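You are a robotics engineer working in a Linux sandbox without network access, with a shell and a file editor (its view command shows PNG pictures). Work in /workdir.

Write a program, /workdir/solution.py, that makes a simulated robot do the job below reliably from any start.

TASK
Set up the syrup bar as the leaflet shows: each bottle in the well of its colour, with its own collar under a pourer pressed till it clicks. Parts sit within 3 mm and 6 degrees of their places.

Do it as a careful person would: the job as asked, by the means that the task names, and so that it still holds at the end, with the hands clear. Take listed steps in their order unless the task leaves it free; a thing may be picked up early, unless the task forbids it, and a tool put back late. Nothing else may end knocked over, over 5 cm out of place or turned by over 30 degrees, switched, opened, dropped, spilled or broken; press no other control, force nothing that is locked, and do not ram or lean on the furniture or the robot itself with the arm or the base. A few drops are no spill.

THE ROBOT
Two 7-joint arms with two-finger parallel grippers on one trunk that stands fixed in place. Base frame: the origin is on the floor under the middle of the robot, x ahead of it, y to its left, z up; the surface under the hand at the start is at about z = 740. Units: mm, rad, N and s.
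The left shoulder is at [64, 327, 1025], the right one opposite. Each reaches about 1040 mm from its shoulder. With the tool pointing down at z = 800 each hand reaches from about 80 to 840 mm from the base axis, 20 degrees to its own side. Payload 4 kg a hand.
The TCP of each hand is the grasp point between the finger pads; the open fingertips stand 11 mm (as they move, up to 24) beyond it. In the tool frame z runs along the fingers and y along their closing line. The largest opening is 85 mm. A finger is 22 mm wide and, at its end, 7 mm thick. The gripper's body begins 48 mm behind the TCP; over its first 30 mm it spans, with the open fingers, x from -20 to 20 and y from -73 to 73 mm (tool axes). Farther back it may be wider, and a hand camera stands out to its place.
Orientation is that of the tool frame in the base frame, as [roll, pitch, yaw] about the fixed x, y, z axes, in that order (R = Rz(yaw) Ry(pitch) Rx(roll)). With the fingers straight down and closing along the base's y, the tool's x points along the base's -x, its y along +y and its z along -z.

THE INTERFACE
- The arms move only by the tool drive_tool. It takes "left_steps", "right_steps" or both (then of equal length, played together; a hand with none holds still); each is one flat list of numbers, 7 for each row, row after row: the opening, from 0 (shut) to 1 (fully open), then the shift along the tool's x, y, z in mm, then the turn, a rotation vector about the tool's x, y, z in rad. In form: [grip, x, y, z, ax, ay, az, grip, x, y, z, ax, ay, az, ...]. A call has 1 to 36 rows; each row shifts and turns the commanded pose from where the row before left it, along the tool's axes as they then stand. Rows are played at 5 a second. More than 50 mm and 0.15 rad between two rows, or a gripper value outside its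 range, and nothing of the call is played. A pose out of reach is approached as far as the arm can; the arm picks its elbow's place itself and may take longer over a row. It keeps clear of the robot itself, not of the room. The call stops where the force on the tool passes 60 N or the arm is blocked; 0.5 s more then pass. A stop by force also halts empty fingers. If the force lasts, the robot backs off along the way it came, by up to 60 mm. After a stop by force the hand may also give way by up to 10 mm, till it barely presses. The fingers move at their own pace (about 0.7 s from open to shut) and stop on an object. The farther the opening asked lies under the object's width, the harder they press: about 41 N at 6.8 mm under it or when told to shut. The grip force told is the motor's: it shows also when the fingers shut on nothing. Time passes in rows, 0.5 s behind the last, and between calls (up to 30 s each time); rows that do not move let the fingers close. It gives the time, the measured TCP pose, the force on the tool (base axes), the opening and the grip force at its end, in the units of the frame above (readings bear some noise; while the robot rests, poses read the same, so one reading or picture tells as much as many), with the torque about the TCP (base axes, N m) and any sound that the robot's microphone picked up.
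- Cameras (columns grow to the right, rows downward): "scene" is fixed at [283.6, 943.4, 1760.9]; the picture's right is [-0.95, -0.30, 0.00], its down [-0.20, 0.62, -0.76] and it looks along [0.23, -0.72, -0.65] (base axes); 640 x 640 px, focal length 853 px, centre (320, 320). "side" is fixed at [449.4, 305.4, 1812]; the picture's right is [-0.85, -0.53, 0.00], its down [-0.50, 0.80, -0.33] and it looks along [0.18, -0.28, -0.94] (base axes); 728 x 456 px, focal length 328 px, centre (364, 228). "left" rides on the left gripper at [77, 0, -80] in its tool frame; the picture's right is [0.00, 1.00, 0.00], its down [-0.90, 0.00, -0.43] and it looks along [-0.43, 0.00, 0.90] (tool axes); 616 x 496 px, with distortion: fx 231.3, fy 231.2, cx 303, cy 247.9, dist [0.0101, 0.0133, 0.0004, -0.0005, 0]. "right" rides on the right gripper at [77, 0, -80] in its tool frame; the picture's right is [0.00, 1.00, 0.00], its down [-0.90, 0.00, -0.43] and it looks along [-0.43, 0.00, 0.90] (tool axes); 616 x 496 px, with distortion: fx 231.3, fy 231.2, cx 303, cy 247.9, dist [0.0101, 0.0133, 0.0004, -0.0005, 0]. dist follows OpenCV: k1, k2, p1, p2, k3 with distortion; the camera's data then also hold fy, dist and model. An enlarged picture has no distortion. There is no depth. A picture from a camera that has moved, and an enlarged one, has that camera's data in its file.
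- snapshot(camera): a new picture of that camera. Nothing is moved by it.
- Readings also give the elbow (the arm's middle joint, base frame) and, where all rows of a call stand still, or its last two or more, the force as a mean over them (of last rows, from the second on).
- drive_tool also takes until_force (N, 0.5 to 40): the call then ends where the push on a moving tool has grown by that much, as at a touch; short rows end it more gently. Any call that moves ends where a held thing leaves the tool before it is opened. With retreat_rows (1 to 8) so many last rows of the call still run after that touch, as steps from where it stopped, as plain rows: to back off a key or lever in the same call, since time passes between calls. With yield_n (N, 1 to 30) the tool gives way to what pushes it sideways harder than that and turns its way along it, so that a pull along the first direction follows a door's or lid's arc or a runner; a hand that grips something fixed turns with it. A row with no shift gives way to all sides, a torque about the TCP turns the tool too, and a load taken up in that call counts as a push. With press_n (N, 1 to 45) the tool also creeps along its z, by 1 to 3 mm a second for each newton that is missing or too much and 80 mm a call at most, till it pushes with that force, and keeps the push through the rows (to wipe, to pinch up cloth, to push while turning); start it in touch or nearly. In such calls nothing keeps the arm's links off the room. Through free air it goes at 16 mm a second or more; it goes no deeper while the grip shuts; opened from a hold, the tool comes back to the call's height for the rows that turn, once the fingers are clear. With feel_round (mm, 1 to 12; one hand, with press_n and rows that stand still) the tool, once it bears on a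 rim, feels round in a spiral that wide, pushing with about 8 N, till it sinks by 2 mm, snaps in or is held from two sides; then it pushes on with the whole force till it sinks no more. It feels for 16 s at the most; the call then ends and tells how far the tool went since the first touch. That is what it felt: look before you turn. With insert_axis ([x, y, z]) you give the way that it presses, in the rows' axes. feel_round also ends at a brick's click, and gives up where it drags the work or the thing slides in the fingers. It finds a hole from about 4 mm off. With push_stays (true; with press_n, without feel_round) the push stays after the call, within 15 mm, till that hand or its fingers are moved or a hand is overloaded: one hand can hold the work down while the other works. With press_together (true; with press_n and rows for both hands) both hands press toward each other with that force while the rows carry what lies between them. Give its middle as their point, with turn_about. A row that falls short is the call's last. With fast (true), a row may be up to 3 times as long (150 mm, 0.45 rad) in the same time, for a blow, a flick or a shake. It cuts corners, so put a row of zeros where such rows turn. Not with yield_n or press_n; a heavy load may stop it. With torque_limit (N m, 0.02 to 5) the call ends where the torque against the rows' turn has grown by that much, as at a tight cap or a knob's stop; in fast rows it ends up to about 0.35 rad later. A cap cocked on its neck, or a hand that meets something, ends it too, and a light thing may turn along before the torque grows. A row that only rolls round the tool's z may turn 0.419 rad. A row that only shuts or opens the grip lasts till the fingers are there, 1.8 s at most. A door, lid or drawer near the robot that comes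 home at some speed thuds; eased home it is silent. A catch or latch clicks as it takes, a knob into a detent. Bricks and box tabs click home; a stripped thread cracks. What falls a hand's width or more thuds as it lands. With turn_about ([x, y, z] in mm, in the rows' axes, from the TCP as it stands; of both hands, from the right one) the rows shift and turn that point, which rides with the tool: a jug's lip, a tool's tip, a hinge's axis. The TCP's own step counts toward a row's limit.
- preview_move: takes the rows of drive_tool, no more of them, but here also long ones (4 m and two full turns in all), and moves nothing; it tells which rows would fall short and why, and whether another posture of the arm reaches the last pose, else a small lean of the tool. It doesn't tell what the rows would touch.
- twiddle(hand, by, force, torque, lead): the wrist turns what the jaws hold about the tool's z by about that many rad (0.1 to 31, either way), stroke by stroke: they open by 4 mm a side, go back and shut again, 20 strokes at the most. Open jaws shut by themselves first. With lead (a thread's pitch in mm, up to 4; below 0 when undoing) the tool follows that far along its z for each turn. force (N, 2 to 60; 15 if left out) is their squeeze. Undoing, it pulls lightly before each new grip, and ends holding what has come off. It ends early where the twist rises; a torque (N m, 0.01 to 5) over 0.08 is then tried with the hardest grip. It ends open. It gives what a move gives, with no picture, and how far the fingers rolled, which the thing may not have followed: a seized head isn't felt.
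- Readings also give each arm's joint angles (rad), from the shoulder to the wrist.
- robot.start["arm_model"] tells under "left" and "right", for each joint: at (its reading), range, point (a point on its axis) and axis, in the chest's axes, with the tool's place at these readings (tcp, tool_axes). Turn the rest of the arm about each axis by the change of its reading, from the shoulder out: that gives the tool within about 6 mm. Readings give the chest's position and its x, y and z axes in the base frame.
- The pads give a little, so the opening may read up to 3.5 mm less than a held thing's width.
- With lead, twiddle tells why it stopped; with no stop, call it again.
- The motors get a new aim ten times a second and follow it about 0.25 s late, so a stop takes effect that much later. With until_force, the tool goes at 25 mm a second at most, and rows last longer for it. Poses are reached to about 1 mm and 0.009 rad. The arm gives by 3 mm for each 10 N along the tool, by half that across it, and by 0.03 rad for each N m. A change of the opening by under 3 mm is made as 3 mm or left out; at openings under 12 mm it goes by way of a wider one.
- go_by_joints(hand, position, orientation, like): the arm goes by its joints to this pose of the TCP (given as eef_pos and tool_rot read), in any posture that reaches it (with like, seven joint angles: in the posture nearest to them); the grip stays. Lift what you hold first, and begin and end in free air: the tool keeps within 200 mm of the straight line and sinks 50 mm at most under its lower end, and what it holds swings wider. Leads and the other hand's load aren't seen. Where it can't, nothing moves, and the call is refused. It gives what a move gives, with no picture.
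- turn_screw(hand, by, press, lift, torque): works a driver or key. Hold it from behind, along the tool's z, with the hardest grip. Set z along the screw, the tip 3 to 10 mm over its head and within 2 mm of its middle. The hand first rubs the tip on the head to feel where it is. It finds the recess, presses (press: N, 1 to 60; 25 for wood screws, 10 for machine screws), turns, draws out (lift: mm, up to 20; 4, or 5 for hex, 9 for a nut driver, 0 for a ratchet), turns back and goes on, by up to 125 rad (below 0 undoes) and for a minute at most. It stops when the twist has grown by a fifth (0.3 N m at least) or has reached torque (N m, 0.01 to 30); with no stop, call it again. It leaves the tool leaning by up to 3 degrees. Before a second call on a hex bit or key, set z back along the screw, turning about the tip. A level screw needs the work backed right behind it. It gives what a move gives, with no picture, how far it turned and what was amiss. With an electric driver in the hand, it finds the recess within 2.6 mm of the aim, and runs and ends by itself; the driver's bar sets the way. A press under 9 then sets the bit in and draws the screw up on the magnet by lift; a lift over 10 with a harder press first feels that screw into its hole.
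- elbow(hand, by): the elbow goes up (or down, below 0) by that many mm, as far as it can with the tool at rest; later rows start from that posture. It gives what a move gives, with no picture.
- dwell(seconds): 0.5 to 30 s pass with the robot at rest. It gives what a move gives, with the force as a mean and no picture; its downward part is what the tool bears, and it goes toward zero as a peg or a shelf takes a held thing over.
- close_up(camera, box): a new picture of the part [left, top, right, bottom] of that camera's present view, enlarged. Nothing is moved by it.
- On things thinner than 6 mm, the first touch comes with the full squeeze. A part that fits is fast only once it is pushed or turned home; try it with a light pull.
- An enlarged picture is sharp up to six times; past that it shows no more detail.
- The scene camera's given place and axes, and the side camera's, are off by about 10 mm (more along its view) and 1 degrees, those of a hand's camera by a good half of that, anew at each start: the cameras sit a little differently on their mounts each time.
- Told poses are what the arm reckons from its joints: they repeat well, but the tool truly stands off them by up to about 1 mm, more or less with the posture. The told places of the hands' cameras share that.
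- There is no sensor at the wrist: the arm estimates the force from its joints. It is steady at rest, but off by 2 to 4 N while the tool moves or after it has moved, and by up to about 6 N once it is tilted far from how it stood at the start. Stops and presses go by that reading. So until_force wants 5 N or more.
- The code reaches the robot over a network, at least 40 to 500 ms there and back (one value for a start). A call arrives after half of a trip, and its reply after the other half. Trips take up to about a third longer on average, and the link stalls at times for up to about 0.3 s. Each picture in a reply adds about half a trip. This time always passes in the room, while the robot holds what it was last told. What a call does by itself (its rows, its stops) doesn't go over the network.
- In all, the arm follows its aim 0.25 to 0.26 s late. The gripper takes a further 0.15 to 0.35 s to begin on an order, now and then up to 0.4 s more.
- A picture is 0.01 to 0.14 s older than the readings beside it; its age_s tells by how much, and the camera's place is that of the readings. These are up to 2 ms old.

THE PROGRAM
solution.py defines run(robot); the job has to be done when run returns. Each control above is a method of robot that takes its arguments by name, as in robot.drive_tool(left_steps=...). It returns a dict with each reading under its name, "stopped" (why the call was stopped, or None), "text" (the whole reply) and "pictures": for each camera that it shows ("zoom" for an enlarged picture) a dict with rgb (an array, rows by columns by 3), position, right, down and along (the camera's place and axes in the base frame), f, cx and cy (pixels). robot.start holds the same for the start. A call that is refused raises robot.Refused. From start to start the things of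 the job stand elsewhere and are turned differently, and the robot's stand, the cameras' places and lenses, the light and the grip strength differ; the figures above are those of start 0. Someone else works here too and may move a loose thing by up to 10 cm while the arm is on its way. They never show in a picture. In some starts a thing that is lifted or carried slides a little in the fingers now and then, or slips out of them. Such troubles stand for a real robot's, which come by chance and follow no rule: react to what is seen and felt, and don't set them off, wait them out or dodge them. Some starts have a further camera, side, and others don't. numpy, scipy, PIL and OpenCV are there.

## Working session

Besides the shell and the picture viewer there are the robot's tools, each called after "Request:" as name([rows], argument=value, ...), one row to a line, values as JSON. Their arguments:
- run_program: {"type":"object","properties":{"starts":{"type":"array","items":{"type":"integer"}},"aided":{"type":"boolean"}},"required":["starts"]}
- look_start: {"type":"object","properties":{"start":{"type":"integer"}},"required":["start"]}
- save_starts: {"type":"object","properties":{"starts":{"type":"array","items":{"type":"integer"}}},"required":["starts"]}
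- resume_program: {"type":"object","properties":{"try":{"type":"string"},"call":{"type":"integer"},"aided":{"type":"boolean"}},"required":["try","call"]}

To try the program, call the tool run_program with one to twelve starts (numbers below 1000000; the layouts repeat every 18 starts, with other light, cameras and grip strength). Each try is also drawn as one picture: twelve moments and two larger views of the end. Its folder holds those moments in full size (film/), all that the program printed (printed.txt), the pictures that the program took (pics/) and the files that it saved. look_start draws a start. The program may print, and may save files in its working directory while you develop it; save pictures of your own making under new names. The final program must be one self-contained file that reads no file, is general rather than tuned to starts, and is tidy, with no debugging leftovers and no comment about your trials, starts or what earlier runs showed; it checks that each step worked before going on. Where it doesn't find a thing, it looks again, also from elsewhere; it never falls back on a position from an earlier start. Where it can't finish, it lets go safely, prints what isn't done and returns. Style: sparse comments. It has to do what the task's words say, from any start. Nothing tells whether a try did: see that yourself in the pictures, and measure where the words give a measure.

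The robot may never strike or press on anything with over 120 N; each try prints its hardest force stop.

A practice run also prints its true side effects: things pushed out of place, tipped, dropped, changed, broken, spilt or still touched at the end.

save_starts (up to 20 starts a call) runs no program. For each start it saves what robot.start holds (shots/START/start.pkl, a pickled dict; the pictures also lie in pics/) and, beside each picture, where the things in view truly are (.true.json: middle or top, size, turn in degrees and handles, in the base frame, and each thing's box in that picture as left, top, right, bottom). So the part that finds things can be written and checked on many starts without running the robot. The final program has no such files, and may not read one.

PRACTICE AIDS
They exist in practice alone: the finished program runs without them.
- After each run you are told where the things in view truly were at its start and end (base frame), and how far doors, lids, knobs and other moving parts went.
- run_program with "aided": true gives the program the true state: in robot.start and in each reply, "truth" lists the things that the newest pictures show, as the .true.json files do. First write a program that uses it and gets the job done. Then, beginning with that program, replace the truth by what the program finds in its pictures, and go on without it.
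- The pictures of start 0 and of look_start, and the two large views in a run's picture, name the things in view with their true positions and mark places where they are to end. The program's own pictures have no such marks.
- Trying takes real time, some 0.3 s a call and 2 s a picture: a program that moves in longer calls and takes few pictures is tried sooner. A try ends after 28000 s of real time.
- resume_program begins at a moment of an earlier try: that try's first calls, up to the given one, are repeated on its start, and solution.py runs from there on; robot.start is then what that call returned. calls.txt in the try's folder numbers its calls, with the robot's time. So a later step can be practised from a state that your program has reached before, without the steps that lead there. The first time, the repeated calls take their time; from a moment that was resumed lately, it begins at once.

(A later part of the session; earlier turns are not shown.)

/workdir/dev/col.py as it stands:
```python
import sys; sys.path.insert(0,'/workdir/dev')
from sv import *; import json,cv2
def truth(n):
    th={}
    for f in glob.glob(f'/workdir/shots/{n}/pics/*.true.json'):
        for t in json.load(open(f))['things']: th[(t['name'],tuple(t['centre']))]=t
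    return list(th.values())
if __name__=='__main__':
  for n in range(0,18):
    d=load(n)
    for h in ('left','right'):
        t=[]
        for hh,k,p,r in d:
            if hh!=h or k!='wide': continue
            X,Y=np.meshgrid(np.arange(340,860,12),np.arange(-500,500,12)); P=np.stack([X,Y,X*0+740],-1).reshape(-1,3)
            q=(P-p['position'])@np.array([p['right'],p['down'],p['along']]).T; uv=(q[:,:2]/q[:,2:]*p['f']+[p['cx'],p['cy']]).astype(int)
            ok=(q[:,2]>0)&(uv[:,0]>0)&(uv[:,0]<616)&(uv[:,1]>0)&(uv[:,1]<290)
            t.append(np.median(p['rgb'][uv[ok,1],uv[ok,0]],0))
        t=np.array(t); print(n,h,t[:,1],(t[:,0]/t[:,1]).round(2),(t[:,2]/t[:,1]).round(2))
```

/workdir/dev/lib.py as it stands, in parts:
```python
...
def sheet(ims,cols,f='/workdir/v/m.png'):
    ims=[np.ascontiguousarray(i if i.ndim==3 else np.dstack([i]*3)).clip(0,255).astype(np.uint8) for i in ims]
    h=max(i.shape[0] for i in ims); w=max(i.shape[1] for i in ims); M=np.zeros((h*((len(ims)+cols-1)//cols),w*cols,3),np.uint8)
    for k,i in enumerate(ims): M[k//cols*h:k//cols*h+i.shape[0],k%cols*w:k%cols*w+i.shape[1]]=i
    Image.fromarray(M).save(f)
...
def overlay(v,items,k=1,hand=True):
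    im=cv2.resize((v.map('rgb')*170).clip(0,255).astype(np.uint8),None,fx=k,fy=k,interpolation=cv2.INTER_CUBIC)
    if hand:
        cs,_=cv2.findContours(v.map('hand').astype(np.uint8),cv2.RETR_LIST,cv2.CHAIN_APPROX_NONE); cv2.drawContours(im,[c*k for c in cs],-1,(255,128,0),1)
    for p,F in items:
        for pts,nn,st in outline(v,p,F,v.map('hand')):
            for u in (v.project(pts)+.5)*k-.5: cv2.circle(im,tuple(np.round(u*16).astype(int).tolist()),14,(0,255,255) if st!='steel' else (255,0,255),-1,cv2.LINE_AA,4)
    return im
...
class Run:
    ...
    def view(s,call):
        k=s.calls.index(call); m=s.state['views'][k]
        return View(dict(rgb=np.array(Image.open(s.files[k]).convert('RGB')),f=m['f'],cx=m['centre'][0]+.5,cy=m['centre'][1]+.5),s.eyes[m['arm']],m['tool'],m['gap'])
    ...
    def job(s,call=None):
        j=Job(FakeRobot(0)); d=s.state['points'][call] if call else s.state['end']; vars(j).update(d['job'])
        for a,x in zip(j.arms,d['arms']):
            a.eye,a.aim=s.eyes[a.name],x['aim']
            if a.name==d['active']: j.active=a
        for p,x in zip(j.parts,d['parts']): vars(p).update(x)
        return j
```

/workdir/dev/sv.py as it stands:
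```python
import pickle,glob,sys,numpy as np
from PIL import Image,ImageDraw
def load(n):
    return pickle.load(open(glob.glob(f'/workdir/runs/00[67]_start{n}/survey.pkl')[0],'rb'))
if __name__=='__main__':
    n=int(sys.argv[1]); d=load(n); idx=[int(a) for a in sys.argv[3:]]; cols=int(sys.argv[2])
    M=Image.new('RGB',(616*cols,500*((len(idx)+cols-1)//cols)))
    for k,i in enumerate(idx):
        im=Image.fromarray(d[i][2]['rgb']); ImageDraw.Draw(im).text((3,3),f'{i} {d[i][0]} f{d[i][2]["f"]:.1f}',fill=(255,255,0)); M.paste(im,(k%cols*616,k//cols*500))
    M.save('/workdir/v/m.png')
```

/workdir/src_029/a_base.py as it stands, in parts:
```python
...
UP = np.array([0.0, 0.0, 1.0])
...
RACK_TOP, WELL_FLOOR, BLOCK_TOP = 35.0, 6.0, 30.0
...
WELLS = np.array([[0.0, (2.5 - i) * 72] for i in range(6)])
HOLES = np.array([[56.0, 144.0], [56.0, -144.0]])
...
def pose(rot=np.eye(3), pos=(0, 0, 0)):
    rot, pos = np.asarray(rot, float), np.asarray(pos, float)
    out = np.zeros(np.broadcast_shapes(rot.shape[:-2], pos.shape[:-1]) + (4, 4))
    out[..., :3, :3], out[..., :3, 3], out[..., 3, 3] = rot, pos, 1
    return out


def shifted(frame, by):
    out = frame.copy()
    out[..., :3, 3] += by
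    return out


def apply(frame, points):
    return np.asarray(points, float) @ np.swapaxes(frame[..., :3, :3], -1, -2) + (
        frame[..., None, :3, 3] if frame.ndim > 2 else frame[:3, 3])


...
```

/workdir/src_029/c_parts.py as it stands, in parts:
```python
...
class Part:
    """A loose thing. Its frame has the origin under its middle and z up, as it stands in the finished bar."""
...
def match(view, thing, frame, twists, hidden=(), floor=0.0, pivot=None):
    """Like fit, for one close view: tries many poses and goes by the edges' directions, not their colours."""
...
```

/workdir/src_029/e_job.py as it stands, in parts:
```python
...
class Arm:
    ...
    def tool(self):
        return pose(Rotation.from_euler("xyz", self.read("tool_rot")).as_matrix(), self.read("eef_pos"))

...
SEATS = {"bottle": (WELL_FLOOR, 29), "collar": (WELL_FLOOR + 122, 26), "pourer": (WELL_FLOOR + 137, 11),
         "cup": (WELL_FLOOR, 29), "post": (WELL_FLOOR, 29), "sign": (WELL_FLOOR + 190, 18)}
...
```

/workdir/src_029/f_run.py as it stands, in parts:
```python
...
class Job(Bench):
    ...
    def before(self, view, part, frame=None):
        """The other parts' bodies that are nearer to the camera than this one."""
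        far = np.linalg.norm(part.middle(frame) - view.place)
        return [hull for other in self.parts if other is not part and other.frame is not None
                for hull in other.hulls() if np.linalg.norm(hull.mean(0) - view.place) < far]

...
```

Request:
run_program(starts=[2,7,10,12], aided=true)

```text
start 2: the program ran to its end; ended at 1097 s after 574 calls; force stops 0; side effects: none; picture: runs/029_start2/film.png
truly, at the start (base frame, mm): red syrup bottle middle [766.0, 213.0, 814.0], turned 96.0 degrees; red collar middle [828.0, 121.0, 746.0], turned -92.0 degrees; yellow syrup bottle middle [553.0, -4.0, 814.0], turned 59.0 degrees; yellow collar middle [802.0, -68.0, 746.0], turned 177.0 degrees; green syrup bottle middle [660.0, 406.0, 814.0], turned -41.0 degrees; green collar middle [702.0, 319.0, 746.0], turned -56.0 degrees; purple syrup bottle middle [902.0, 254.0, 814.0], turned 22.0 degrees; purple collar middle [505.0, 180.0, 746.0], turned 30.0 degrees; blue syrup bottle middle [548.0, 292.0, 814.0], turned -106.0 degrees; blue collar middle [400.0, -201.0, 746.0], turned 83.0 degrees; white straw cup middle [418.0, -457.0, 800.0], turned 7.0 degrees; sign post middle [633.0, -462.0, 844.0], turned -79.0 degrees; sign post middle [698.0, -449.0, 844.0], turned -79.0 degrees; pink sign middle [782.0, -336.0, 765.0], turned 16.0 degrees; black pourer middle [487.0, -158.0, 756.0], turned 25.0 degrees; black pourer middle [402.0, -30.0, 756.0], turned -43.0 degrees
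truly, at the end (base frame, mm): red syrup bottle middle [680.0, 131.0, 820.0], turned 96.0 degrees; red collar middle [828.0, 121.0, 746.0], turned -92.0 degrees; yellow syrup bottle middle [680.0, 58.0, 820.0], turned 72.0 degrees; yellow collar middle [802.0, -68.0, 746.0], turned 177.0 degrees; green syrup bottle middle [679.0, -15.0, 820.0], turned -78.0 degrees; green collar middle [702.0, 319.0, 746.0], turned -56.0 degrees; purple syrup bottle middle [680.0, -87.0, 820.0], turned 23.0 degrees; purple collar middle [505.0, 180.0, 746.0], turned 30.0 degrees; blue syrup bottle middle [680.0, -158.0, 820.0], turned -129.0 degrees; blue collar middle [400.0, -201.0, 746.0], turned 83.0 degrees; white straw cup middle [418.0, -457.0, 800.0], turned 7.0 degrees; sign post middle [633.0, -462.0, 844.0], turned -79.0 degrees; sign post middle [698.0, -449.0, 844.0], turned -79.0 degrees; pink sign middle [782.0, -336.0, 765.0], turned 16.0 degrees; black pourer middle [487.0, -158.0, 756.0], turned 25.0 degrees; black pourer middle [402.0, -30.0, 756.0], turned -43.0 degrees
TEST DROP yellow bottle
Looking again: the yellow bottle slipped out.
TEST DROP blue bottle
Looking again: the blue bottle slipped out.
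Looking again: the fingers missed the yellow bottle.
Looking again: the fingers missed the yellow bottle.
Looking again: the fingers missed the yellow bottle.
Looking again: the fingers missed the yellow bottle.
Looking again: the fingers missed the yellow bottle.
Stopped: the fingers missed the yellow bottle.
Not done: yellow bottle, red collar, yellow collar, green collar, purple collar, blue collar, pourer, pourer, pourer, pourer, pourer, cup, post, post, sign.
calls 574 clock 1096.4 real 1075 surveys 8

start 7: the program ran to its end; ended at 709 s after 489 calls; force stops 0; side effects: none; picture: runs/029_start7/film.png
truly, at the start (base frame, mm): red syrup bottle middle [458.0, 11.0, 814.0], turned 3.0 degrees; red collar middle [700.0, 290.0, 746.0], turned -112.0 degrees; yellow syrup bottle middle [806.0, 79.0, 814.0], turned 94.0 degrees; yellow collar middle [377.0, -177.0, 746.0], turned 125.0 degrees; green syrup bottle middle [533.0, 382.0, 814.0], turned 38.0 degrees; green collar middle [787.0, 343.0, 746.0], turned -120.0 degrees; purple syrup bottle middle [693.0, 427.0, 814.0], turned -3.0 degrees; purple collar middle [763.0, 254.0, 746.0], turned 31.0 degrees; blue syrup bottle middle [561.0, 186.0, 814.0], turned 23.0 degrees; blue collar middle [536.0, -274.0, 746.0], turned 108.0 degrees; white straw cup middle [820.0, -258.0, 800.0], turned -50.0 degrees; sign post middle [651.0, -428.0, 844.0], turned -92.0 degrees; sign post middle [717.0, -430.0, 844.0], turned -92.0 degrees; pink sign middle [585.0, -521.0, 765.0], turned -8.0 degrees; black pourer middle [800.0, 164.0, 756.0], turned -47.0 degrees; black pourer middle [446.0, -194.0, 756.0], turned -85.0 degrees
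truly, at the end (base frame, mm): red syrup bottle middle [679.0, 130.0, 820.0], turned 15.0 degrees; red collar middle [679.0, 131.0, 874.0], turned -117.0 degrees; yellow syrup bottle middle [679.0, 57.0, 820.0], turned 94.0 degrees; yellow collar middle [680.0, 58.0, 874.0], turned 151.0 degrees; green syrup bottle middle [679.0, -14.0, 820.0], turned 14.0 degrees; green collar middle [679.0, -14.0, 874.0], turned -143.0 degrees; purple syrup bottle middle [680.0, -86.0, 820.0], turned -51.0 degrees; purple collar middle [679.0, -86.0, 874.0], turned 50.0 degrees; blue syrup bottle middle [680.0, -158.0, 820.0], turned -1.0 degrees; blue collar middle [680.0, -158.0, 874.0], turned 108.0 degrees; white straw cup middle [820.0, -258.0, 800.0], turned -50.0 degrees; sign post middle [651.0, -428.0, 844.0], turned -92.0 degrees; sign post middle [717.0, -430.0, 844.0], turned -92.0 degrees; pink sign middle [585.0, -521.0, 765.0], turned -8.0 degrees; black pourer middle [800.0, 164.0, 756.0], turned -47.0 degrees; black pourer middle [446.0, -194.0, 756.0], turned -85.0 degrees
TEST DROP purple collar
Looking again: the purple collar slipped out.
Looking again: the purple collar is not in sight.
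Looking again: the purple collar is not in sight.
Looking again: the purple collar is not in sight.
Looking again: the purple collar is not in sight.
Looking again: the purple collar is not in sight.
Stopped: the purple collar is not in sight.
Not done: purple collar, pourer, pourer, pourer, pourer, pourer, cup, post, post, sign.
calls 489 clock 708.7 real 752 surveys 7

start 10: the program ran to its end; ended at 2918 s after 1555 calls; force stops 0; side effects: none; picture: runs/029_start10/film.png
truly, at the start (base frame, mm): red syrup bottle middle [559.0, 303.0, 814.0], turned -61.0 degrees; red collar middle [498.0, 188.0, 746.0], turned 70.0 degrees; yellow syrup bottle middle [805.0, 127.0, 814.0], turned -105.0 degrees; yellow collar middle [798.0, -125.0, 746.0], turned 108.0 degrees; green syrup bottle middle [731.0, 337.0, 814.0], turned 6.0 degrees; green collar middle [875.0, 267.0, 746.0], turned 110.0 degrees; purple syrup bottle middle [795.0, 19.0, 814.0], turned 42.0 degrees; purple collar middle [775.0, 261.0, 746.0], turned -115.0 degrees; blue syrup bottle middle [583.0, 215.0, 814.0], turned -56.0 degrees; blue collar middle [478.0, 37.0, 746.0], turned 133.0 degrees; white straw cup middle [778.0, -223.0, 800.0], turned -174.0 degrees; sign post middle [642.0, -527.0, 844.0], turned -70.0 degrees; sign post middle [704.0, -505.0, 844.0], turned -70.0 degrees; pink sign middle [522.0, -338.0, 765.0], turned -32.0 degrees; black pourer middle [358.0, 17.0, 756.0], turned 31.0 degrees; black pourer middle [479.0, -156.0, 756.0], turned -100.0 degrees
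truly, at the end (base frame, mm): red syrup bottle middle [680.0, 80.0, 820.0], turned -60.0 degrees; red collar middle [681.0, 80.0, 874.0], turned 70.0 degrees; yellow syrup bottle middle [680.0, 8.0, 820.0], turned -115.0 degrees; yellow collar middle [680.0, 8.0, 874.0], turned 112.0 degrees; green syrup bottle middle [680.0, -65.0, 820.0], turned -8.0 degrees; green collar middle [680.0, -65.0, 874.0], turned 96.0 degrees; purple syrup bottle middle [680.0, -136.0, 820.0], turned 66.0 degrees; purple collar middle [680.0, -136.0, 874.0], turned -127.0 degrees; blue syrup bottle middle [680.0, -208.0, 820.0], turned -78.0 degrees; blue collar middle [679.0, -208.0, 874.0], turned 143.0 degrees; white straw cup middle [680.0, -280.0, 806.0], turned -134.0 degrees; sign post middle [739.0, 47.0, 850.0], turned -62.0 degrees; sign post middle [738.0, -245.0, 850.0], turned -63.0 degrees; pink sign middle [716.0, -105.0, 801.0], turned -90.0 degrees; black pourer middle [680.0, 8.0, 906.0], turned 170.0 degrees; black pourer middle [680.0, -136.0, 906.0], turned -179.0 degrees
TEST DROP blue bottle
Looking again: the blue bottle slipped out.
TEST DROP green bottle
Looking again: the green bottle slipped out.
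TEST DROP pourer
Looking again: the pourer slipped out.
TEST DROP pourer
Looking again: the pourer slipped out.
Looking again: the pourer does not go in.
Looking again: the pourer does not go in.
Looking again: the pourer is not in sight.
Looking again: the cup slipped out.
TEST DROP cup
Looking again: the cup slipped out.
TEST DROP sign
Looking again: the sign slipped out.
Looking again: there is no way to place the sign.
Looking again: there is no way to place the sign.
Looking again: there is no way to place the sign.
Looking again: there is no way to place the sign.
Looking again: there is no way to place the sign.
Stopped: there is no way to place the sign.
Not done: sign.
calls 1555 clock 2918.2 real 3152 surveys 16

start 12: the program ran to its end; ended at 1744 s after 1016 calls; force stops 0; side effects: none; picture: runs/029_start12/film.png
truly, at the start (base frame, mm): red syrup bottle middle [633.0, 311.0, 814.0], turned -151.0 degrees; red collar middle [541.0, 269.0, 746.0], turned 131.0 degrees; yellow syrup bottle middle [593.0, 161.0, 814.0], turned 169.0 degrees; yellow collar middle [549.0, -364.0, 746.0], turned 115.0 degrees; green syrup bottle middle [749.0, 416.0, 814.0], turned -30.0 degrees; green collar middle [528.0, 106.0, 746.0], turned -97.0 degrees; purple syrup bottle middle [812.0, 17.0, 814.0], turned -11.0 degrees; purple collar middle [800.0, 125.0, 746.0], turned -122.0 degrees; blue syrup bottle middle [748.0, 260.0, 814.0], turned 131.0 degrees; blue collar middle [360.0, 19.0, 746.0], turned 86.0 degrees; white straw cup middle [531.0, -176.0, 800.0], turned 103.0 degrees; sign post middle [631.0, -398.0, 844.0], turned -85.0 degrees; sign post middle [697.0, -393.0, 844.0], turned -85.0 degrees; pink sign middle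 [815.0, -193.0, 765.0], turned 78.0 degrees; black pourer middle [471.0, 18.0, 756.0], turned -139.0 degrees; black pourer middle [598.0, 58.0, 756.0], turned 67.0 degrees
truly, at the end (base frame, mm): red syrup bottle middle [680.0, 130.0, 820.0], turned -151.0 degrees; red collar middle [680.0, 130.0, 874.0], turned -159.0 degrees; yellow syrup bottle middle [679.0, 58.0, 820.0], turned 169.0 degrees; yellow collar middle [680.0, 58.0, 874.0], turned 80.0 degrees; green syrup bottle middle [680.0, -14.0, 820.0], turned -53.0 degrees; green collar middle [681.0, -14.0, 874.0], turned -97.0 degrees; purple syrup bottle middle [680.0, -86.0, 820.0], turned -23.0 degrees; purple collar middle [680.0, -87.0, 874.0], turned -134.0 degrees; blue syrup bottle middle [680.0, -157.0, 820.0], turned 131.0 degrees; blue collar middle [680.0, -157.0, 874.0], turned 64.0 degrees; white straw cup middle [531.0, -176.0, 800.0], turned 103.0 degrees; sign post middle [631.0, -398.0, 844.0], turned -85.0 degrees; sign post middle [697.0, -393.0, 844.0], turned -85.0 degrees; pink sign middle [815.0, -193.0, 765.0], turned 78.0 degrees; black pourer middle [562.0, -30.0, 752.0], turned 4.0 degrees; black pourer middle [606.0, 57.0, 752.0], turned 11.0 degrees
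TEST DROP red collar
Looking again: the red collar slipped out.
TEST DROP pourer
Looking again: the pourer slipped out.
Looking again: the pourer is not where it was.
Looking again: the pourer is not where it was.
Looking again: the pourer is not where it was.
Looking again: the pourer is not where it was.
Looking again: the fingers missed the pourer.
Looking again: the pourer is not where it was.
Looking again: the pourer is not where it was.
Looking again: the pourer is not where it was.
Looking again: the pourer is not where it was.
Looking again: the pourer is not where it was.
Stopped: the pourer is not where it was.
Not done: pourer, pourer, pourer, cup, post, post, sign.
calls 1016 clock 1743.9 real 1623 surveys 13
```

```bash
cd /workdir/dev; export OMP_NUM_THREADS=1; cat lg.py; for s in 2 7 10 12; do echo "=== $s"; python3 lg.py 029_start$s "INJECT|FAILURE" | cut -c1-150; done
```

```text
import sys,glob,re
f=glob.glob(f'/workdir/runs/{sys.argv[1]}/log.txt')[0]; L=open(f).read().splitlines()
def short(l):
    l=re.sub(r' q \[.*?\]','',l); l=re.sub(r'\s+',' ',l).replace('[ ','[').replace(' ]',']').replace("{'until_force': ","{uf").replace(' {}','').replace(' []','')
    l=re.sub(r"'insert_axis': \[.*?\]",'',l); l=l.replace('the force on the tool changed by as much as was asked','TOUCH'); l=re.sub(r'; the commanded pose.*?["\']','',l)
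    return l[:260]
if len(sys.argv)>3:
    a,b=int(sys.argv[2]),int(sys.argv[3])
    for l in L:
        m=re.match(r'\d+',l)
        if m and a<=int(m[0])<=b and 'around' not in l and ('seen' not in l or len(sys.argv)>4 and sys.argv[4] in l): print(short(l))
else:
    for l in L:
        if re.search(sys.argv[2] if len(sys.argv)>2 else 'FAILURE|SLID|no way|Traceback|preview',l): print(short(l))
=== 2
60 INJECT yellow bottle 8 9 [679.5 58.1 789.4]
62 FAILURE the yellow bottle slipped out
190 INJECT blue bottle 12 19 [580. 182.2 810.9]
192 FAILURE the blue bottle slipped out
248 FAILURE the fingers missed the yellow bottle
329 FAILURE the fingers missed the yellow bottle
392 FAILURE the fingers missed the yellow bottle
451 FAILURE the fingers missed the yellow bottle
511 FAILURE the fingers missed the yellow bottle
570 FAILURE the fingers missed the yellow bottle
=== 7
221 INJECT purple collar 10 13 [680.8 -87.2 930.5]
223 FAILURE the purple collar slipped out
291 FAILURE the purple collar is not in sight
328 FAILURE the purple collar is not in sight
368 FAILURE the purple collar is not in sight
408 FAILURE the purple collar is not in sight
448 FAILURE the purple collar is not in sight
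485 FAILURE the purple collar is not in sight
=== 10
58 INJECT blue bottle 1 16 [586. 202.1 783.2]
60 FAILURE the blue bottle slipped out
160 INJECT green bottle 2 18 [722.9 262.9 786.5]
162 FAILURE the green bottle slipped out
413 INJECT pourer 14 21 [620.1 3.1 917.4]
415 FAILURE the pourer slipped out
475 INJECT pourer 7 9 [681.4 8.1 914.6]
477 FAILURE the pourer slipped out
629 FAILURE the pourer does not go in
812 FAILURE the pourer does not go in
996 FAILURE the pourer is not in sight
1081 FAILURE the cup slipped out
1140 INJECT cup 0 16 [777.3 -223.1 792.4]
1142 FAILURE the cup slipped out
1264 INJECT sign 16 19 [726.6 -100.2 995.3]
1266 FAILURE the sign slipped out
1313 FAILURE there is no way to place the sign
1361 FAILURE there is no way to place the sign
1410 FAILURE there is no way to place the sign
1458 FAILURE there is no way to place the sign
1503 FAILURE there is no way to place the sign
1551 FAILURE there is no way to place the sign
=== 12
161 INJECT red collar 1 9 [550.2 260.4 782.7]
163 FAILURE the red collar slipped out
327 INJECT pourer 14 20 [650.2 -127.8 930.4]
329 FAILURE the pourer slipped out
414 FAILURE the pourer is not where it was
470 FAILURE the pourer is not where it was
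556 FAILURE the pourer is not where it was
612 FAILURE the pourer is not where it was
668 FAILURE the fingers missed the pourer
723 FAILURE the pourer is not where it was
779 FAILURE the pourer is not where it was
835 FAILURE the pourer is not where it was
888 FAILURE the pourer is not where it was
950 FAILURE the pourer is not where it was
1012 FAILURE the pourer is not where it was
```

View /workdir/runs/029_start10/film.png

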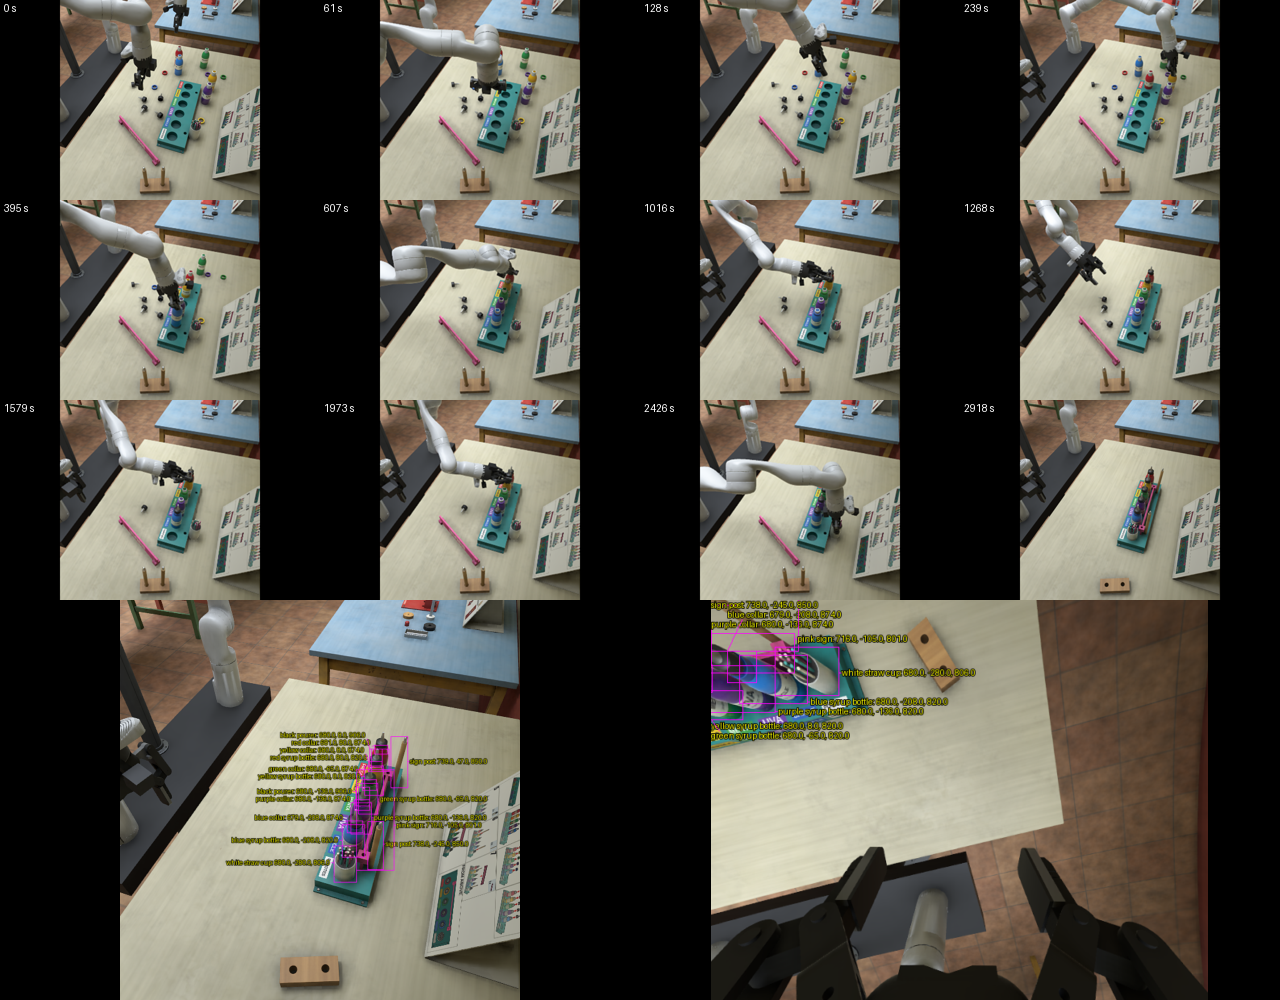

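```bash
cd /workdir/dev; export OMP_NUM_THREADS=1; python3 lg.py 029_start12 "seen pourer|inspect pourer|FAILURE|plan pourer|INJECT|roll" | sed -n '1,70p' | cut -c1-230
```

```text
46 seen pourer [(0.93, 490.3, 33.4, 0), (0.83, 446.2, -38.1, 0), (0.81, 570.0, -13.1, 0), (0.79, 331.4, -104.5, 0), (0.74, 588.9, 36.3, 0), (0.56, 581.1, -17.5, 1), (0.55, 453.2, -44.1, 1)]
161 INJECT red collar 1 9 [550.2 260.4 782.7]
163 FAILURE the red collar slipped out
211 seen pourer [(0.86, 489.9, 33.6, 0), (0.77, 445.8, -38.2, 0), (0.75, 331.1, -104.7, 0), (0.74, 588.7, 36.4, 0), (0.74, 569.8, -13.0, 0), (0.54, 480.1, 25.0, 1), (0.53, 454.4, -45.1, 1)]
315 plan pourer left 1.19 direct pick [472.7 18.8 767.4] [-139. -35. -0.] 49.5 place [681.4 -147. 906.] [-96. 55. -0.] 43.5
321 inspect pourer [0.2 -0.2 0.] 0.3 0.79 colour 1 at [490.2 33.4 756.3]
327 INJECT pourer 14 20 [650.2 -127.8 930.4]
329 FAILURE the pourer slipped out
374 seen pourer [(0.82, 446.3, -38.7, 0), (0.8, 331.7, -105.3, 0), (0.7, 589.0, 36.3, 0), (0.55, 590.2, -21.3, 0), (0.55, 453.9, -44.1, 1), (0.5, 339.6, -100.5, 1), (0.49, 592.9, 44.3, 1)]
374 seen pourer on rack [(0.17, 641.0, -184.5, 0), (0.14, 672.7, -237.5, 1), (0.14, 602.6, 42.5, 0), (0.13, 597.1, -46.0, 0), (0.13, 622.5, -252.7, 0), (0.13, 596.8, 10.1, 0), (0.13, 671.5, -239.1, 0)]
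374 plan pourer right 1.08 direct pick [350.4 -92.5 767.4] [34. -35. -0.] 49.5 place [670.5 134.4 906.] [-24. 55. -0.] 43.5
380 inspect pourer [-1. 0.1 0.] 0.3 0.84 colour 1 at [330.7 -105.3 756.3]
406 plan pourer right 1.48 direct pick [566.6 -14.3 766.3] [163. -45. -0.] 49.5 place [679.6 47.9 907.8] [84. 45. -0.] 43.5
414 inspect pourer [-0.6 -0.1 0.] 1.4 0.4 colour 1 at [589.6 -21.4 756.3]
414 FAILURE the pourer is not where it was
462 seen pourer [(0.9, 446.1, -38.1, 0), (0.73, 588.7, 36.2, 0), (0.65, 590.2, -21.7, 0), (0.57, 453.9, -44.2, 1), (0.55, 556.9, -19.0, 1), (0.53, 592.9, 46.6, 1)]
462 seen pourer on rack [(0.18, 602.2, 47.9, 0), (0.13, 623.3, -258.5, 0), (0.12, 632.4, -208.5, 1), (0.11, 622.1, -183.2, 0)]
462 plan pourer right 1.62 direct pick [566.9 -13.7 766.3] [161. -45. -0.] 49.5 place [679.6 47.9 907.8] [84. 45. -0.] 43.5
470 inspect pourer [-0.8 0. 0.] 1.0 0.42 colour 1 at [589.3 -21.7 756.3]
470 FAILURE the pourer is not where it was
518 seen pourer [(0.81, 445.8, -38.1, 0), (0.7, 588.8, 36.3, 0), (0.62, 590.5, -21.3, 0), (0.56, 453.2, -43.9, 1), (0.54, 556.7, -19.0, 1), (0.52, 547.2, -14.2, 0)]
518 seen pourer on rack [(0.17, 621.1, 42.5, 0), (0.15, 634.3, -182.8, 0), (0.13, 600.6, -11.9, 0), (0.12, 633.7, -198.5, 1), (0.12, 626.4, -249.5, 0), (0.12, 633.2, -227.2, 1)]
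518 plan pourer left 1.83 direct pick [464. -47.4 772.4] [-37. -25. -12.] 49.5 place [664.1 -161.5 903.5] [12. 65. -0.] 43.5
524 inspect pourer [0.1 0.2 0.] 0.2 0.83 colour 1 at [445.9 -37.9 756.3]
550 plan pourer right 1.23 direct pick [567. -14.2 766.3] [163. -45. -0.] 49.5 place [679.6 47.9 907.8] [84. 45. -0.] 43.5
556 inspect pourer [-1.2 -0. 0.] 0.5 0.42 colour 1 at [589.2 -21.3 756.3]
556 FAILURE the pourer is not where it was
604 seen pourer [(0.7, 588.5, 36.2, 0), (0.66, 590.4, -21.3, 0), (0.56, 593.7, 49.8, 1), (0.55, 556.7, -19.1, 1), (0.52, 547.5, -14.8, 0)]
604 seen pourer on rack [(0.18, 602.7, 47.8, 0), (0.15, 633.0, -182.7, 0), (0.13, 633.0, -198.1, 1), (0.12, 596.8, -10.4, 0), (0.12, 640.0, -253.9, 0)]
604 plan pourer right 1.52 direct pick [566.9 -14.4 766.3] [164. -45. -0.] 49.5 place [679.6 47.9 907.8] [84. 45. -0.] 43.5
612 inspect pourer [-1. 0.4 0.] 0.4 0.43 colour 1 at [589.4 -21. 756.3]
612 FAILURE the pourer is not where it was
657 seen pourer [(0.69, 588.8, 36.1, 0), (0.63, 590.1, -21.6, 0), (0.54, 593.0, 47.5, 1), (0.51, 557.1, -19.0, 1)]
657 seen pourer on rack [(0.16, 602.8, 46.7, 0), (0.13, 625.9, -203.9, 0), (0.13, 639.9, -181.3, 0), (0.12, 624.6, -249.8, 0), (0.12, 599.5, -10.9, 0)]
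657 plan pourer left 4.79 relay pick [585.7 64.9 773.4] [-113. -30. 40.] 16.5 place [465.1 -64.6 778.1] [-180. -30. -12.] 19.5
663 inspect pourer [0.5 1. 0.] 0.2 0.92 colour 1 at [589.3 37.1 756.3]
668 FAILURE the fingers missed the pourer
716 seen pourer [(0.63, 590.8, -20.6, 0), (0.62, 600.5, 46.1, 1), (0.59, 557.2, -18.7, 1), (0.55, 547.1, -15.4, 0), (0.53, 595.9, 34.9, 0)]
716 seen pourer on rack [(0.19, 599.0, -14.1, 0), (0.18, 622.6, 46.5, 0), (0.13, 624.1, -248.5, 0), (0.11, 630.7, -208.2, 1), (0.11, 622.8, -190.9, 0)]
716 plan pourer right 1.15 direct pick [567. -14.3 766.3] [165. -45. -0.] 49.5 place [679.6 47.9 907.8] [84. 45. -0.] 43.5
723 inspect pourer [-14.7 -5.3 0.] 82.8 0.49 colour 1 at [576. -26. 756.3]
723 FAILURE the pourer is not where it was
771 seen pourer [(0.64, 590.6, -21.4, 0), (0.62, 600.0, 46.3, 1), (0.53, 556.7, -19.0, 1), (0.51, 598.5, 54.5, 0), (0.51, 547.0, -14.5, 0)]
771 seen pourer on rack [(0.22, 602.8, 44.6, 0), (0.12, 638.5, -187.2, 0), (0.1, 632.8, -208.0, 1), (0.1, 634.4, -277.5, 0)]
771 plan pourer right 1.46 direct pick [567.2 -14.1 766.3] [163. -45. -0.] 49.5 place [679.6 47.9 907.8] [84. 45. -0.] 43.5
779 inspect pourer [-1.6 0.3 0.] 0.4 0.43 colour 1 at [589. -21.1 756.3]
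779 FAILURE the pourer is not where it was
827 seen pourer [(0.67, 590.7, -21.4, 0), (0.6, 600.0, 46.0, 1), (0.54, 556.9, -19.4, 1), (0.52, 608.8, 49.1, 0), (0.49, 546.5, -16.7, 0)]
827 seen pourer on rack [(0.22, 602.7, 43.1, 0), (0.16, 595.8, -14.9, 0), (0.15, 633.3, -182.4, 0), (0.14, 632.8, -197.8, 1), (0.12, 633.4, -255.2, 0)]
827 plan pourer right 1.45 direct pick [567.1 -14.6 766.3] [164. -45. -0.] 49.5 place [679.6 47.9 907.8] [84. 45. -0.] 43.5
835 inspect pourer [-13.4 -4.8 0.] 80.3 0.45 colour 1 at [577.2 -26.2 756.3]
835 FAILURE the pourer is not where it was
880 seen pourer [(0.61, 590.0, -21.4, 0), (0.6, 600.0, 46.2, 1), (0.51, 556.7, -18.9, 1), (0.49, 589.2, 45.9, 0), (0.4, 547.4, -23.1, 0)]
880 seen pourer on rack [(0.2, 610.3, 46.1, 0), (0.13, 597.7, -36.8, 0), (0.12, 626.1, -203.9, 0), (0.12, 632.6, -209.9, 1), (0.11, 629.5, -277.2, 0)]
880 plan pourer right 1.45 direct pick [566.6 -14. 766.3] [163. -45. -0.] 49.5 place [679.6 47.9 907.8] [84. 45. -0.] 43.5
888 inspect pourer [-0.4 0.3 0.] 0.2 0.43 colour 1 at [589.6 -21.1 756.3]
888 FAILURE the pourer is not where it was
936 seen pourer [(0.65, 590.1, -21.7, 0), (0.58, 599.9, 45.8, 1), (0.54, 557.0, -19.2, 1), (0.51, 598.6, 54.1, 0), (0.45, 545.2, -19.5, 0)]
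936 seen pourer on rack [(0.2, 609.3, 46.9, 0), (0.14, 623.8, -248.6, 0), (0.12, 597.9, -17.3, 0), (0.11, 627.7, -276.3, 0), (0.11, 631.4, -208.0, 1)]
936 plan pourer right 1.94 direct pick [596.3 45.8 767.2] [0. 20. -0.] 49.5 place [677.1 -87.6 910.2] [24. 20. -0.] 43.5
944 inspect pourer [-3.8 -8.5 21.2] 123.9 0.7 colour 1 at [596.1 37.3 761.5]
944 plan pourer right 1.15 direct pick [566.7 -14. 766.3] [162. -45. -0.] 49.5 place [679.6 47.9 907.8] [84. 45. -0.] 43.5
950 inspect pourer [-0.7 0.5 0.] 0.3 0.44 colour 1 at [589.4 -21.1 756.3]
950 FAILURE the pourer is not where it was
998 seen pourer [(0.61, 590.1, -21.6, 0), (0.6, 599.8, 45.8, 1), (0.53, 556.5, -19.2, 1), (0.49, 598.3, 54.4, 0), (0.45, 545.8, -18.2, 0)]
998 seen pourer on rack [(0.23, 603.0, 45.6, 0), (0.15, 634.3, -182.6, 0), (0.11, 633.3, -207.2, 1), (0.11, 635.5, -277.4, 0)]
998 plan pourer right 1.93 direct pick [596.2 45.8 767.2] [0. 20. -0.] 49.5 place [677.1 -87.6 910.2] [24. 20. -0.] 43.5
1006 inspect pourer [-3.6 -8.5 21.2] 124.0 0.69 colour 1 at [596.2 37.3 761.5]
1006 plan pourer right 1.15 direct pick [566.7 -14.1 766.3] [162. -45. -0.] 49.5 place [679.6 47.9 907.8] [84. 45. -0.] 43.5
1012 inspect pourer [-0.6 0.2 0.] 0.3 0.42 colour 1 at [589.5 -21.4 756.3]
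```

```bash
cd /workdir/dev; export OMP_NUM_THREADS=1; cat > t38.py <<'EOF'
from lib import *
r=Run('029_start12')
ims=[]
for c in (414,663,723,944):
    f=[x for x in r.state['fits'] if x[0]==c][0]; v=r.view(c); ims.append(overlay(v,[(Part('pourer'),f[3])]))
sheet(ims,2)
print([ (t['name'],t['centre']) for t in r.state['truth'][414] if 'pour' in t['name']])
print([ (t['name'],t['centre']) for t in r.state['truth'][663] if 'pour' in t['name']])
EOF
python3 t38.py; python3 lg.py 029_start12 660 670
```

```text
[('black pourer', [562.0, -30.0, 752.0]), ('black pourer', [598.0, 58.0, 756.0])]
[('black pourer', [562.0, -30.0, 752.0]), ('black pourer', [598.0, 58.0, 756.0])]
662 left 5 at [585.7 64.6 833.2] [-113.7 -30.1 40.2] err [-0. -0.3 -0.2] F [2.0, -0.4, -1.4] gap 84.7
663 inspect pourer [0.5 1. 0.] 0.2 0.92 colour 1 at [589.3 37.1 756.3]
664 left 2 at [585.8 64.8 833.2] [-113.7 -30.1 40.2] err [0.1 0. -0.1] F [2.0, -0.3, -1.2] gap 15.9
665 left 3 at [586.2 65.8 802.1] [-113.5 -30. 39.8] err [-0.1 -0. -0.] F [1.6, -0.6, -0.5] gap 15.9
666 left 6 {uf8} at [586.7 66.8 773.8] [-113.6 -30.1 39.8] err [0.4 1. 0.4] F [1.6, 0.2, 0.0] gap 16.3
667 left 2 at [586.4 65.8 773.8] [-113.5 -30. 39.8] err [0. -0.3 0.3] F [1.1, -0.9, -1.2] gap 0.0
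668 left 2 at [586.4 65.7 774.] [-113.5 -30. 39.8] err [0. -0.3 0.5] F [1.1, -1.0, -1.1] gap 16.6
668 FAILURE the fingers missed the pourer
669 left 5 at [586.5 65.4 853.9] [-113.5 -30. 39.8] err [0.1 -0.3 -0.1] F [0.1, -1.3, -1.8] gap 16.6
670 left 2 at [586.5 65.3 854.1] [-113.5 -30. 39.8] err [0.1 -0.3 0.1] F [0.2, -1.5, -1.9] gap 85.1
```

View /workdir/v/m.png

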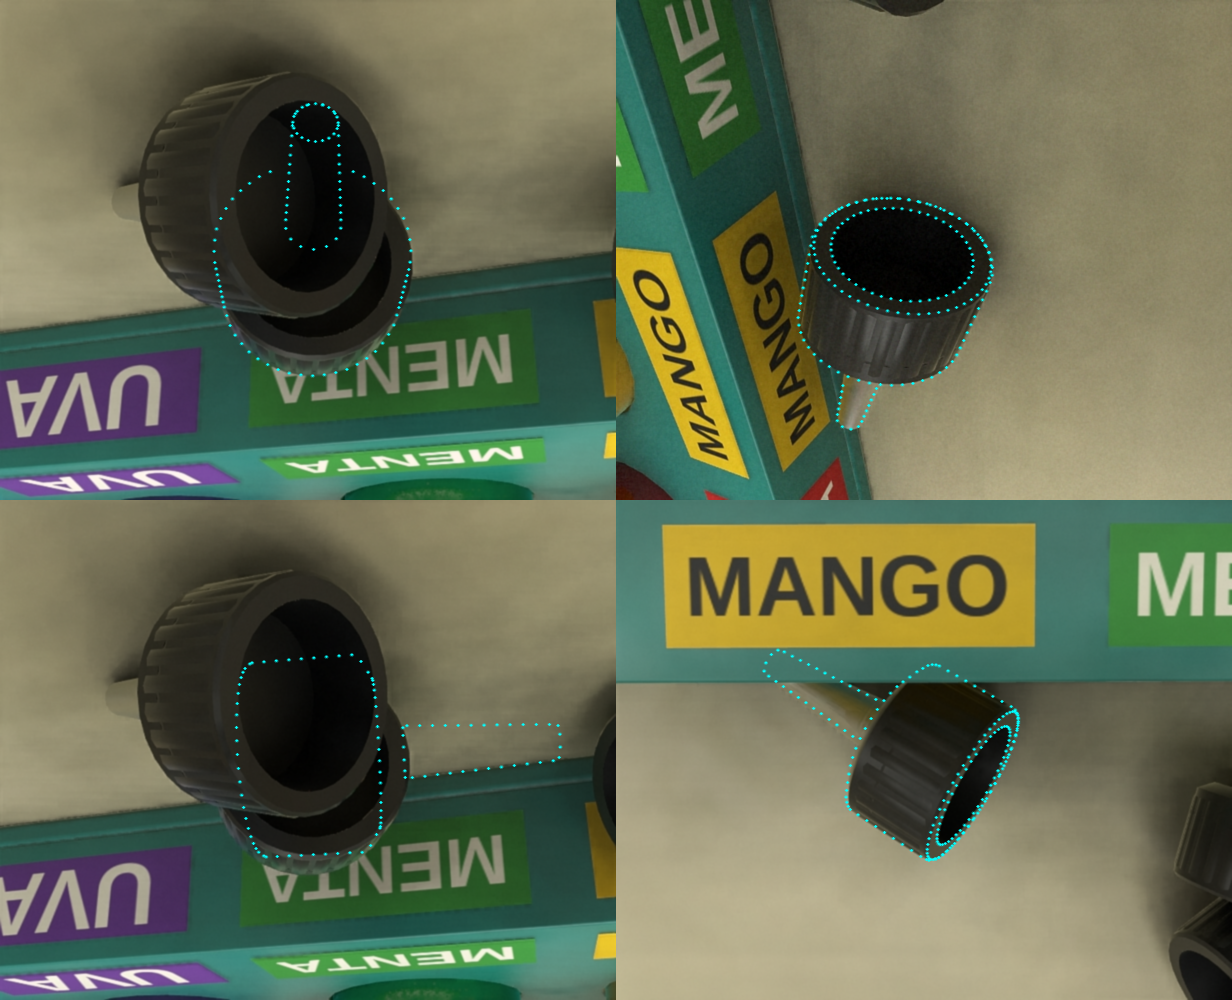

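```bash
cd /workdir/dev; export OMP_NUM_THREADS=1; grep -h "FAILURE" ../runs/01[4-9]*/log.txt ../runs/02[0-8]*/log.txt | sed -E 's/^[0-9]+ FAILURE //; s/(red|yellow|green|purple|blue) //' | sort | uniq -c | sort -rn; ls -d ../runs/01[4-9]* ../runs/02[0-8]* | wc -l; python3 lg.py 029_start10 1060 1082; python3 lg.py 029_start10 473 640 | grep -E "plan|FAIL|remaining|confirm|INJECT" | cut -c1-200; python3 lg.py 029_start2 "seen yellow bottle|inspect yellow" | head
```

```text
     21 there is no way to place the pourer
     13 the pourer is not where it was
     10 the bottle slipped out
      9 the pourer slipped out
      7 the pourer is not in sight
      5 the fingers missed the sign
      5 the fingers missed the collar
      4 the sign is not where it was
      4 the post is not where it was
      4 the post is not in sight
      3 the fingers missed the pourer
      2 the pourer is out of reach
      2 a pourer did not click
      1 the sign was not carried to its place
      1 the sign slipped out
      1 the post was not carried to its place
      1 the post slipped out
      1 the post does not go in
      1 the post cannot be brought to its place
      1 the fingers met something over the sign
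      1 the fingers met something over the pourer
      1 the cup slipped out
      1 the collar is not where it was
57
1060 left 27 at [682. -64.7 972.9] [-29.9 20. 0.] err [0.5 0.1 0.6] F [-0.1, -3.1, -1.2] gap 85.1
1061 left 2 at [682.2 -64.7 972.4] [-29.9 20. 0.] err [0.5 0.1 -0.] F [-0.3, -2.5, -0.8] gap 15.2
1062 left 3 at [681.9 -64.9 943.2] [-29.9 20. 0.] err [0.4 -0.1 -0.1] F [-0.3, -1.8, -0.5] gap 15.2
1063 left 5 {uf6} at [681.6 -65.2 929.3] [-29.9 20. 0.] err [0.1 -0.4 8.] F [-0.3, -1.5, 1.1] gap 15.2 ["stopped in row 5 (left hand): TOUCHs line, as far along as th"]
1064 left 7 {'press_n': 22, } at [683.5 -65.9 929.] [-30.1 21.2 -0.1] err [1.9 -0.7 -0.3] F [-3.1, -2.0, 21.2] gap 15.2
1065 left 7 {'press_n': 32, } at [685. -66.7 928.3] [-30.1 21.8 0.] err [1.5 -0.8 -0.7] F [-4.1, 0.4, 31.1] gap 15.6 ['heard: snap']
1066 left 4 at [679.2 -63.3 946.3] [-30.1 18.4 -0.2] err [-2.3 1.5 -31.] F [0.2, -0.7, -0.1] gap 15.2
1067 left 3 at [682.2 -65. 977.1] [-29.7 19.5 0.3] err [0.7 -0.2 -0.2] F [-0.4, -1.5, -0.1] gap 15.2
1068 left 2 at [682. -65. 977.2] [-29.7 19.8 -0.] err [0.3 -0.1 -0.] F [-0.5, -2.0, 0.4] gap 85.1
1068 == checkpoint 2235.6
1068 plan cup right 0.66 direct pick [775.6 -224. 828.1] [12. 10. -0.] 68.0 place [678.4 -281.4 834.1] [48. 10. -0.] 62.0
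1070 left 18 at [399.5 489.4 1130.7] [15.2 12.3 0.1] err [-0.5 -0.6 0.7] F [-0.9, -2.9, -0.5] gap 85.1
1072 right 16 at [777.1 -225. 920.8] [11.7 10.1 -0.1] err [1.5 -1. 0.9] F [-0.3, 1.5, -0.7] gap 85.1
1075 right 3 at [776.4 -224.3 889.2] [11.7 10.1 -0.1] err [0.8 -0.3 1.1] F [-0.7, 0.5, -0.9] gap 85.1
1076 inspect cup [0.3 0.6 0.] 0.0 0.91 colour 1 at [777.5 -223. 739.9]
1077 right 2 at [776.3 -224.4 888.8] [11.7 10.1 -0.2] err [0.5 -0.4 0.5] F [-0.6, 0.6, -1.0] gap 68.0
1078 right 3 at [776. -224.4 865.7] [12.1 10. 0.2] err [0. -1.1 0.3] F [-0.6, 2.1, -0.5] gap 68.0
1079 right 8 {uf8} at [776.1 -223.2 828.4] [12.1 10. 0.2] err [0.1 0.1 0.3] F [-1.3, 1.1, -0.3] gap 68.0
1080 right 2 at [776.1 -223.4 828.7] [12.1 10. 0.2] err [0.1 -0.1 0.6] F [-1.3, 1.3, -0.2] gap 49.6
1081 right 4 at [776.2 -223.7 870.6] [12.1 10.1 0.2] err [0.2 -0.4 0.5] F [-0.4, 0.8, -2.7] gap 45.6 ['stopped in row 4 (right hand): the held thing left the tool]
1081 FAILURE the cup slipped out
1082 right 5 at [775.8 -224.2 939.8] [12.1 10.1 0.1] err [-0.4 -0.5 -0.1] F [-0.3, 0.5, -1.8] gap 45.6
475 INJECT pourer 7 9 [681.4 8.1 914.6]
477 FAILURE the pourer slipped out
523 plan pourer left 1.65 direct pick [538.3 -230.8 767.4] [-26. 25. 0.] 49.5 place [670.3 3.1 903.1] [-156. -65. -0.] 43.5
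544 remaining 26.4 23.4
549 remaining 23.7 22.7
554 remaining 23.7 23.2
559 remaining 23.6 23.1
565 remaining 24.5 23.1
570 remaining 23.9 22.9
575 remaining 23.6 23.0
580 remaining 23.7 22.9
586 remaining 24.6 23.0
591 remaining 24.1 23.4
596 remaining 24.1 22.9
601 remaining 23.6 23.4
606 remaining 23.8 22.7
611 remaining 24.3 23.3
616 remaining 24.3 22.7
629 FAILURE the pourer does not go in
46 seen yellow bottle [(0.68, 553.0, -4.4, 1), (0.24, 632.8, 59.3, 0), (0.21, 541.5, -16.5, 0)]
54 inspect yellow bottle [-0. 0. 0.] 0.0 0.92 colour 1 at [553. -4.4 739.6]
110 seen yellow bottle [(0.5, 679.7, 57.8, 1), (0.22, 628.0, 54.5, 0), (0.2, 727.7, 107.2, 0)]
237 seen yellow bottle [(0.47, 679.9, 57.4, 1), (0.26, 647.2, 52.4, 1), (0.24, 627.4, 49.4, 0)]
243 inspect yellow bottle [-1.4 -0.1 0.] 0.0 0.68 colour 1 at [678.5 57.4 739.6]
296 seen yellow bottle [(0.52, 680.4, 57.8, 1), (0.27, 644.6, 53.9, 1), (0.26, 621.4, 61.8, 0)]
324 inspect yellow bottle [-0.1 -0.1 0.] 0.0 0.69 colour 1 at [680.3 57.7 739.6]
381 seen yellow bottle [(0.51, 680.3, 57.8, 1), (0.26, 621.2, 61.9, 0), (0.22, 728.2, 67.7, 0)]
387 inspect yellow bottle [-2.8 1.4 0.] 0.0 0.74 colour 1 at [677.5 59.2 739.6]
440 seen yellow bottle [(0.52, 680.3, 58.0, 1), (0.26, 624.7, 64.4, 0), (0.2, 725.8, 72.5, 0)]
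```

```bash
cd /workdir/dev; export OMP_NUM_THREADS=1; cat > t39.py <<'EOF'
from lib import *
import collections
out=collections.defaultdict(list)
nxt={'bottle':'collar','collar':'pourer','pourer':'cup','cup':'post','post':'sign'}
for name in sys.argv[1:]:
    r=Run(name); pts=sorted(r.state['points'])
    for f in r.state['fits']:
        if f[4]!='confirm' or f[1] not in nxt: continue
        cp=[c for c in pts if c>=f[0]]
        if not cp: continue
        j=r.job(cp[0]); v=r.view(f[0])
        if f[1] in('bottle','collar'):
            kind=nxt[f[1]]; p=Part(kind,f[2] if kind=='collar' else None); goal=pose(pos=(*f[5][:2,3],j.table+SEATS[kind][0]))
            cases=[(p,goal,v)]
        else: cases=[]
        for p,goal,v in cases:
            p.frame=goal; hidden=j.before(v,p); floor=j.table+RACK_TOP+15
            a=match(v,p,goal,np.diag([0.8]*3+[0.002]*3),hidden,floor)[1]
            b=match(v,p,shifted(goal,UP*SEATS[p.kind][1]/2),np.diag([2,2,6,.04,.04,.01]),hidden,floor)[1]
            out[p.kind].append((a,b))
    j=r.job(pts[0])
    for c in r.calls:
        if c>pts[0]: break
        v=r.view(c)
        if v.tool[2,3]>1020 or v.f>250: continue
        for kind in('bottle','cup','post'):
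            p=Part(kind,'red' if kind=='bottle' else None)
            for s in (HOLES if kind=='post' else WELLS[1:5]):
                goal=pose(pos=apply(j.rack,(*s,6))); p.frame=goal; floor=j.table+RACK_TOP+15; hidden=j.before(v,p)
                a=match(v,p,goal,np.diag([0.8]*3+[0.002]*3),hidden,floor)[1]
                b=match(v,p,shifted(goal,UP*SEATS[p.kind][1]/2),np.diag([2,2,6,.04,.04,.01]),hidden,floor)[1]
                out[kind].append((a,b))
for k,x in out.items():
    x=np.array(x); print(k,len(x),'seated',np.nanpercentile(x[:,0],[50,90,100]),'raised',np.nanpercentile(x[:,1],[50,90,100]))
EOF
python3 t39.py 026_start52 026_start37 026_start42 026_start43 026_start45 029_start10; grep -h "confirm" ../runs/026*/log.txt | awk '{k=($4 ~ /bottle|collar/)?$4:$3; print k,$NF}' | sort -k1,1 -k2,2n | awk '{n[$1]++; if(!($1 in m))m[$1]=$2; M[$1]=$2} END{for(k in n)print k,n[k],m[k],M[k]}'
```

```text
collar 30 seated [0.46 0.58 0.69] raised [0.65 0.84 0.96]
pourer 30 seated [0.31 0.55 0.84] raised [0.62 0.76 0.88]
bottle 92 seated [0.1  0.17 0.22] raised [0.3  0.44 0.49]
cup 92 seated [0.13 0.55 0.6 ] raised [0.59 0.68 0.72]
post 46 seated [0.05 0.17 0.21] raised [0.25 0.52 0.76]
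cup 6 0.84 0.96
pourer 30 0.73 0.96
post 11 0.88 0.96
bottle 30 0.82 0.92
sign 5 0.82 0.87
collar 30 0.91 0.97
```

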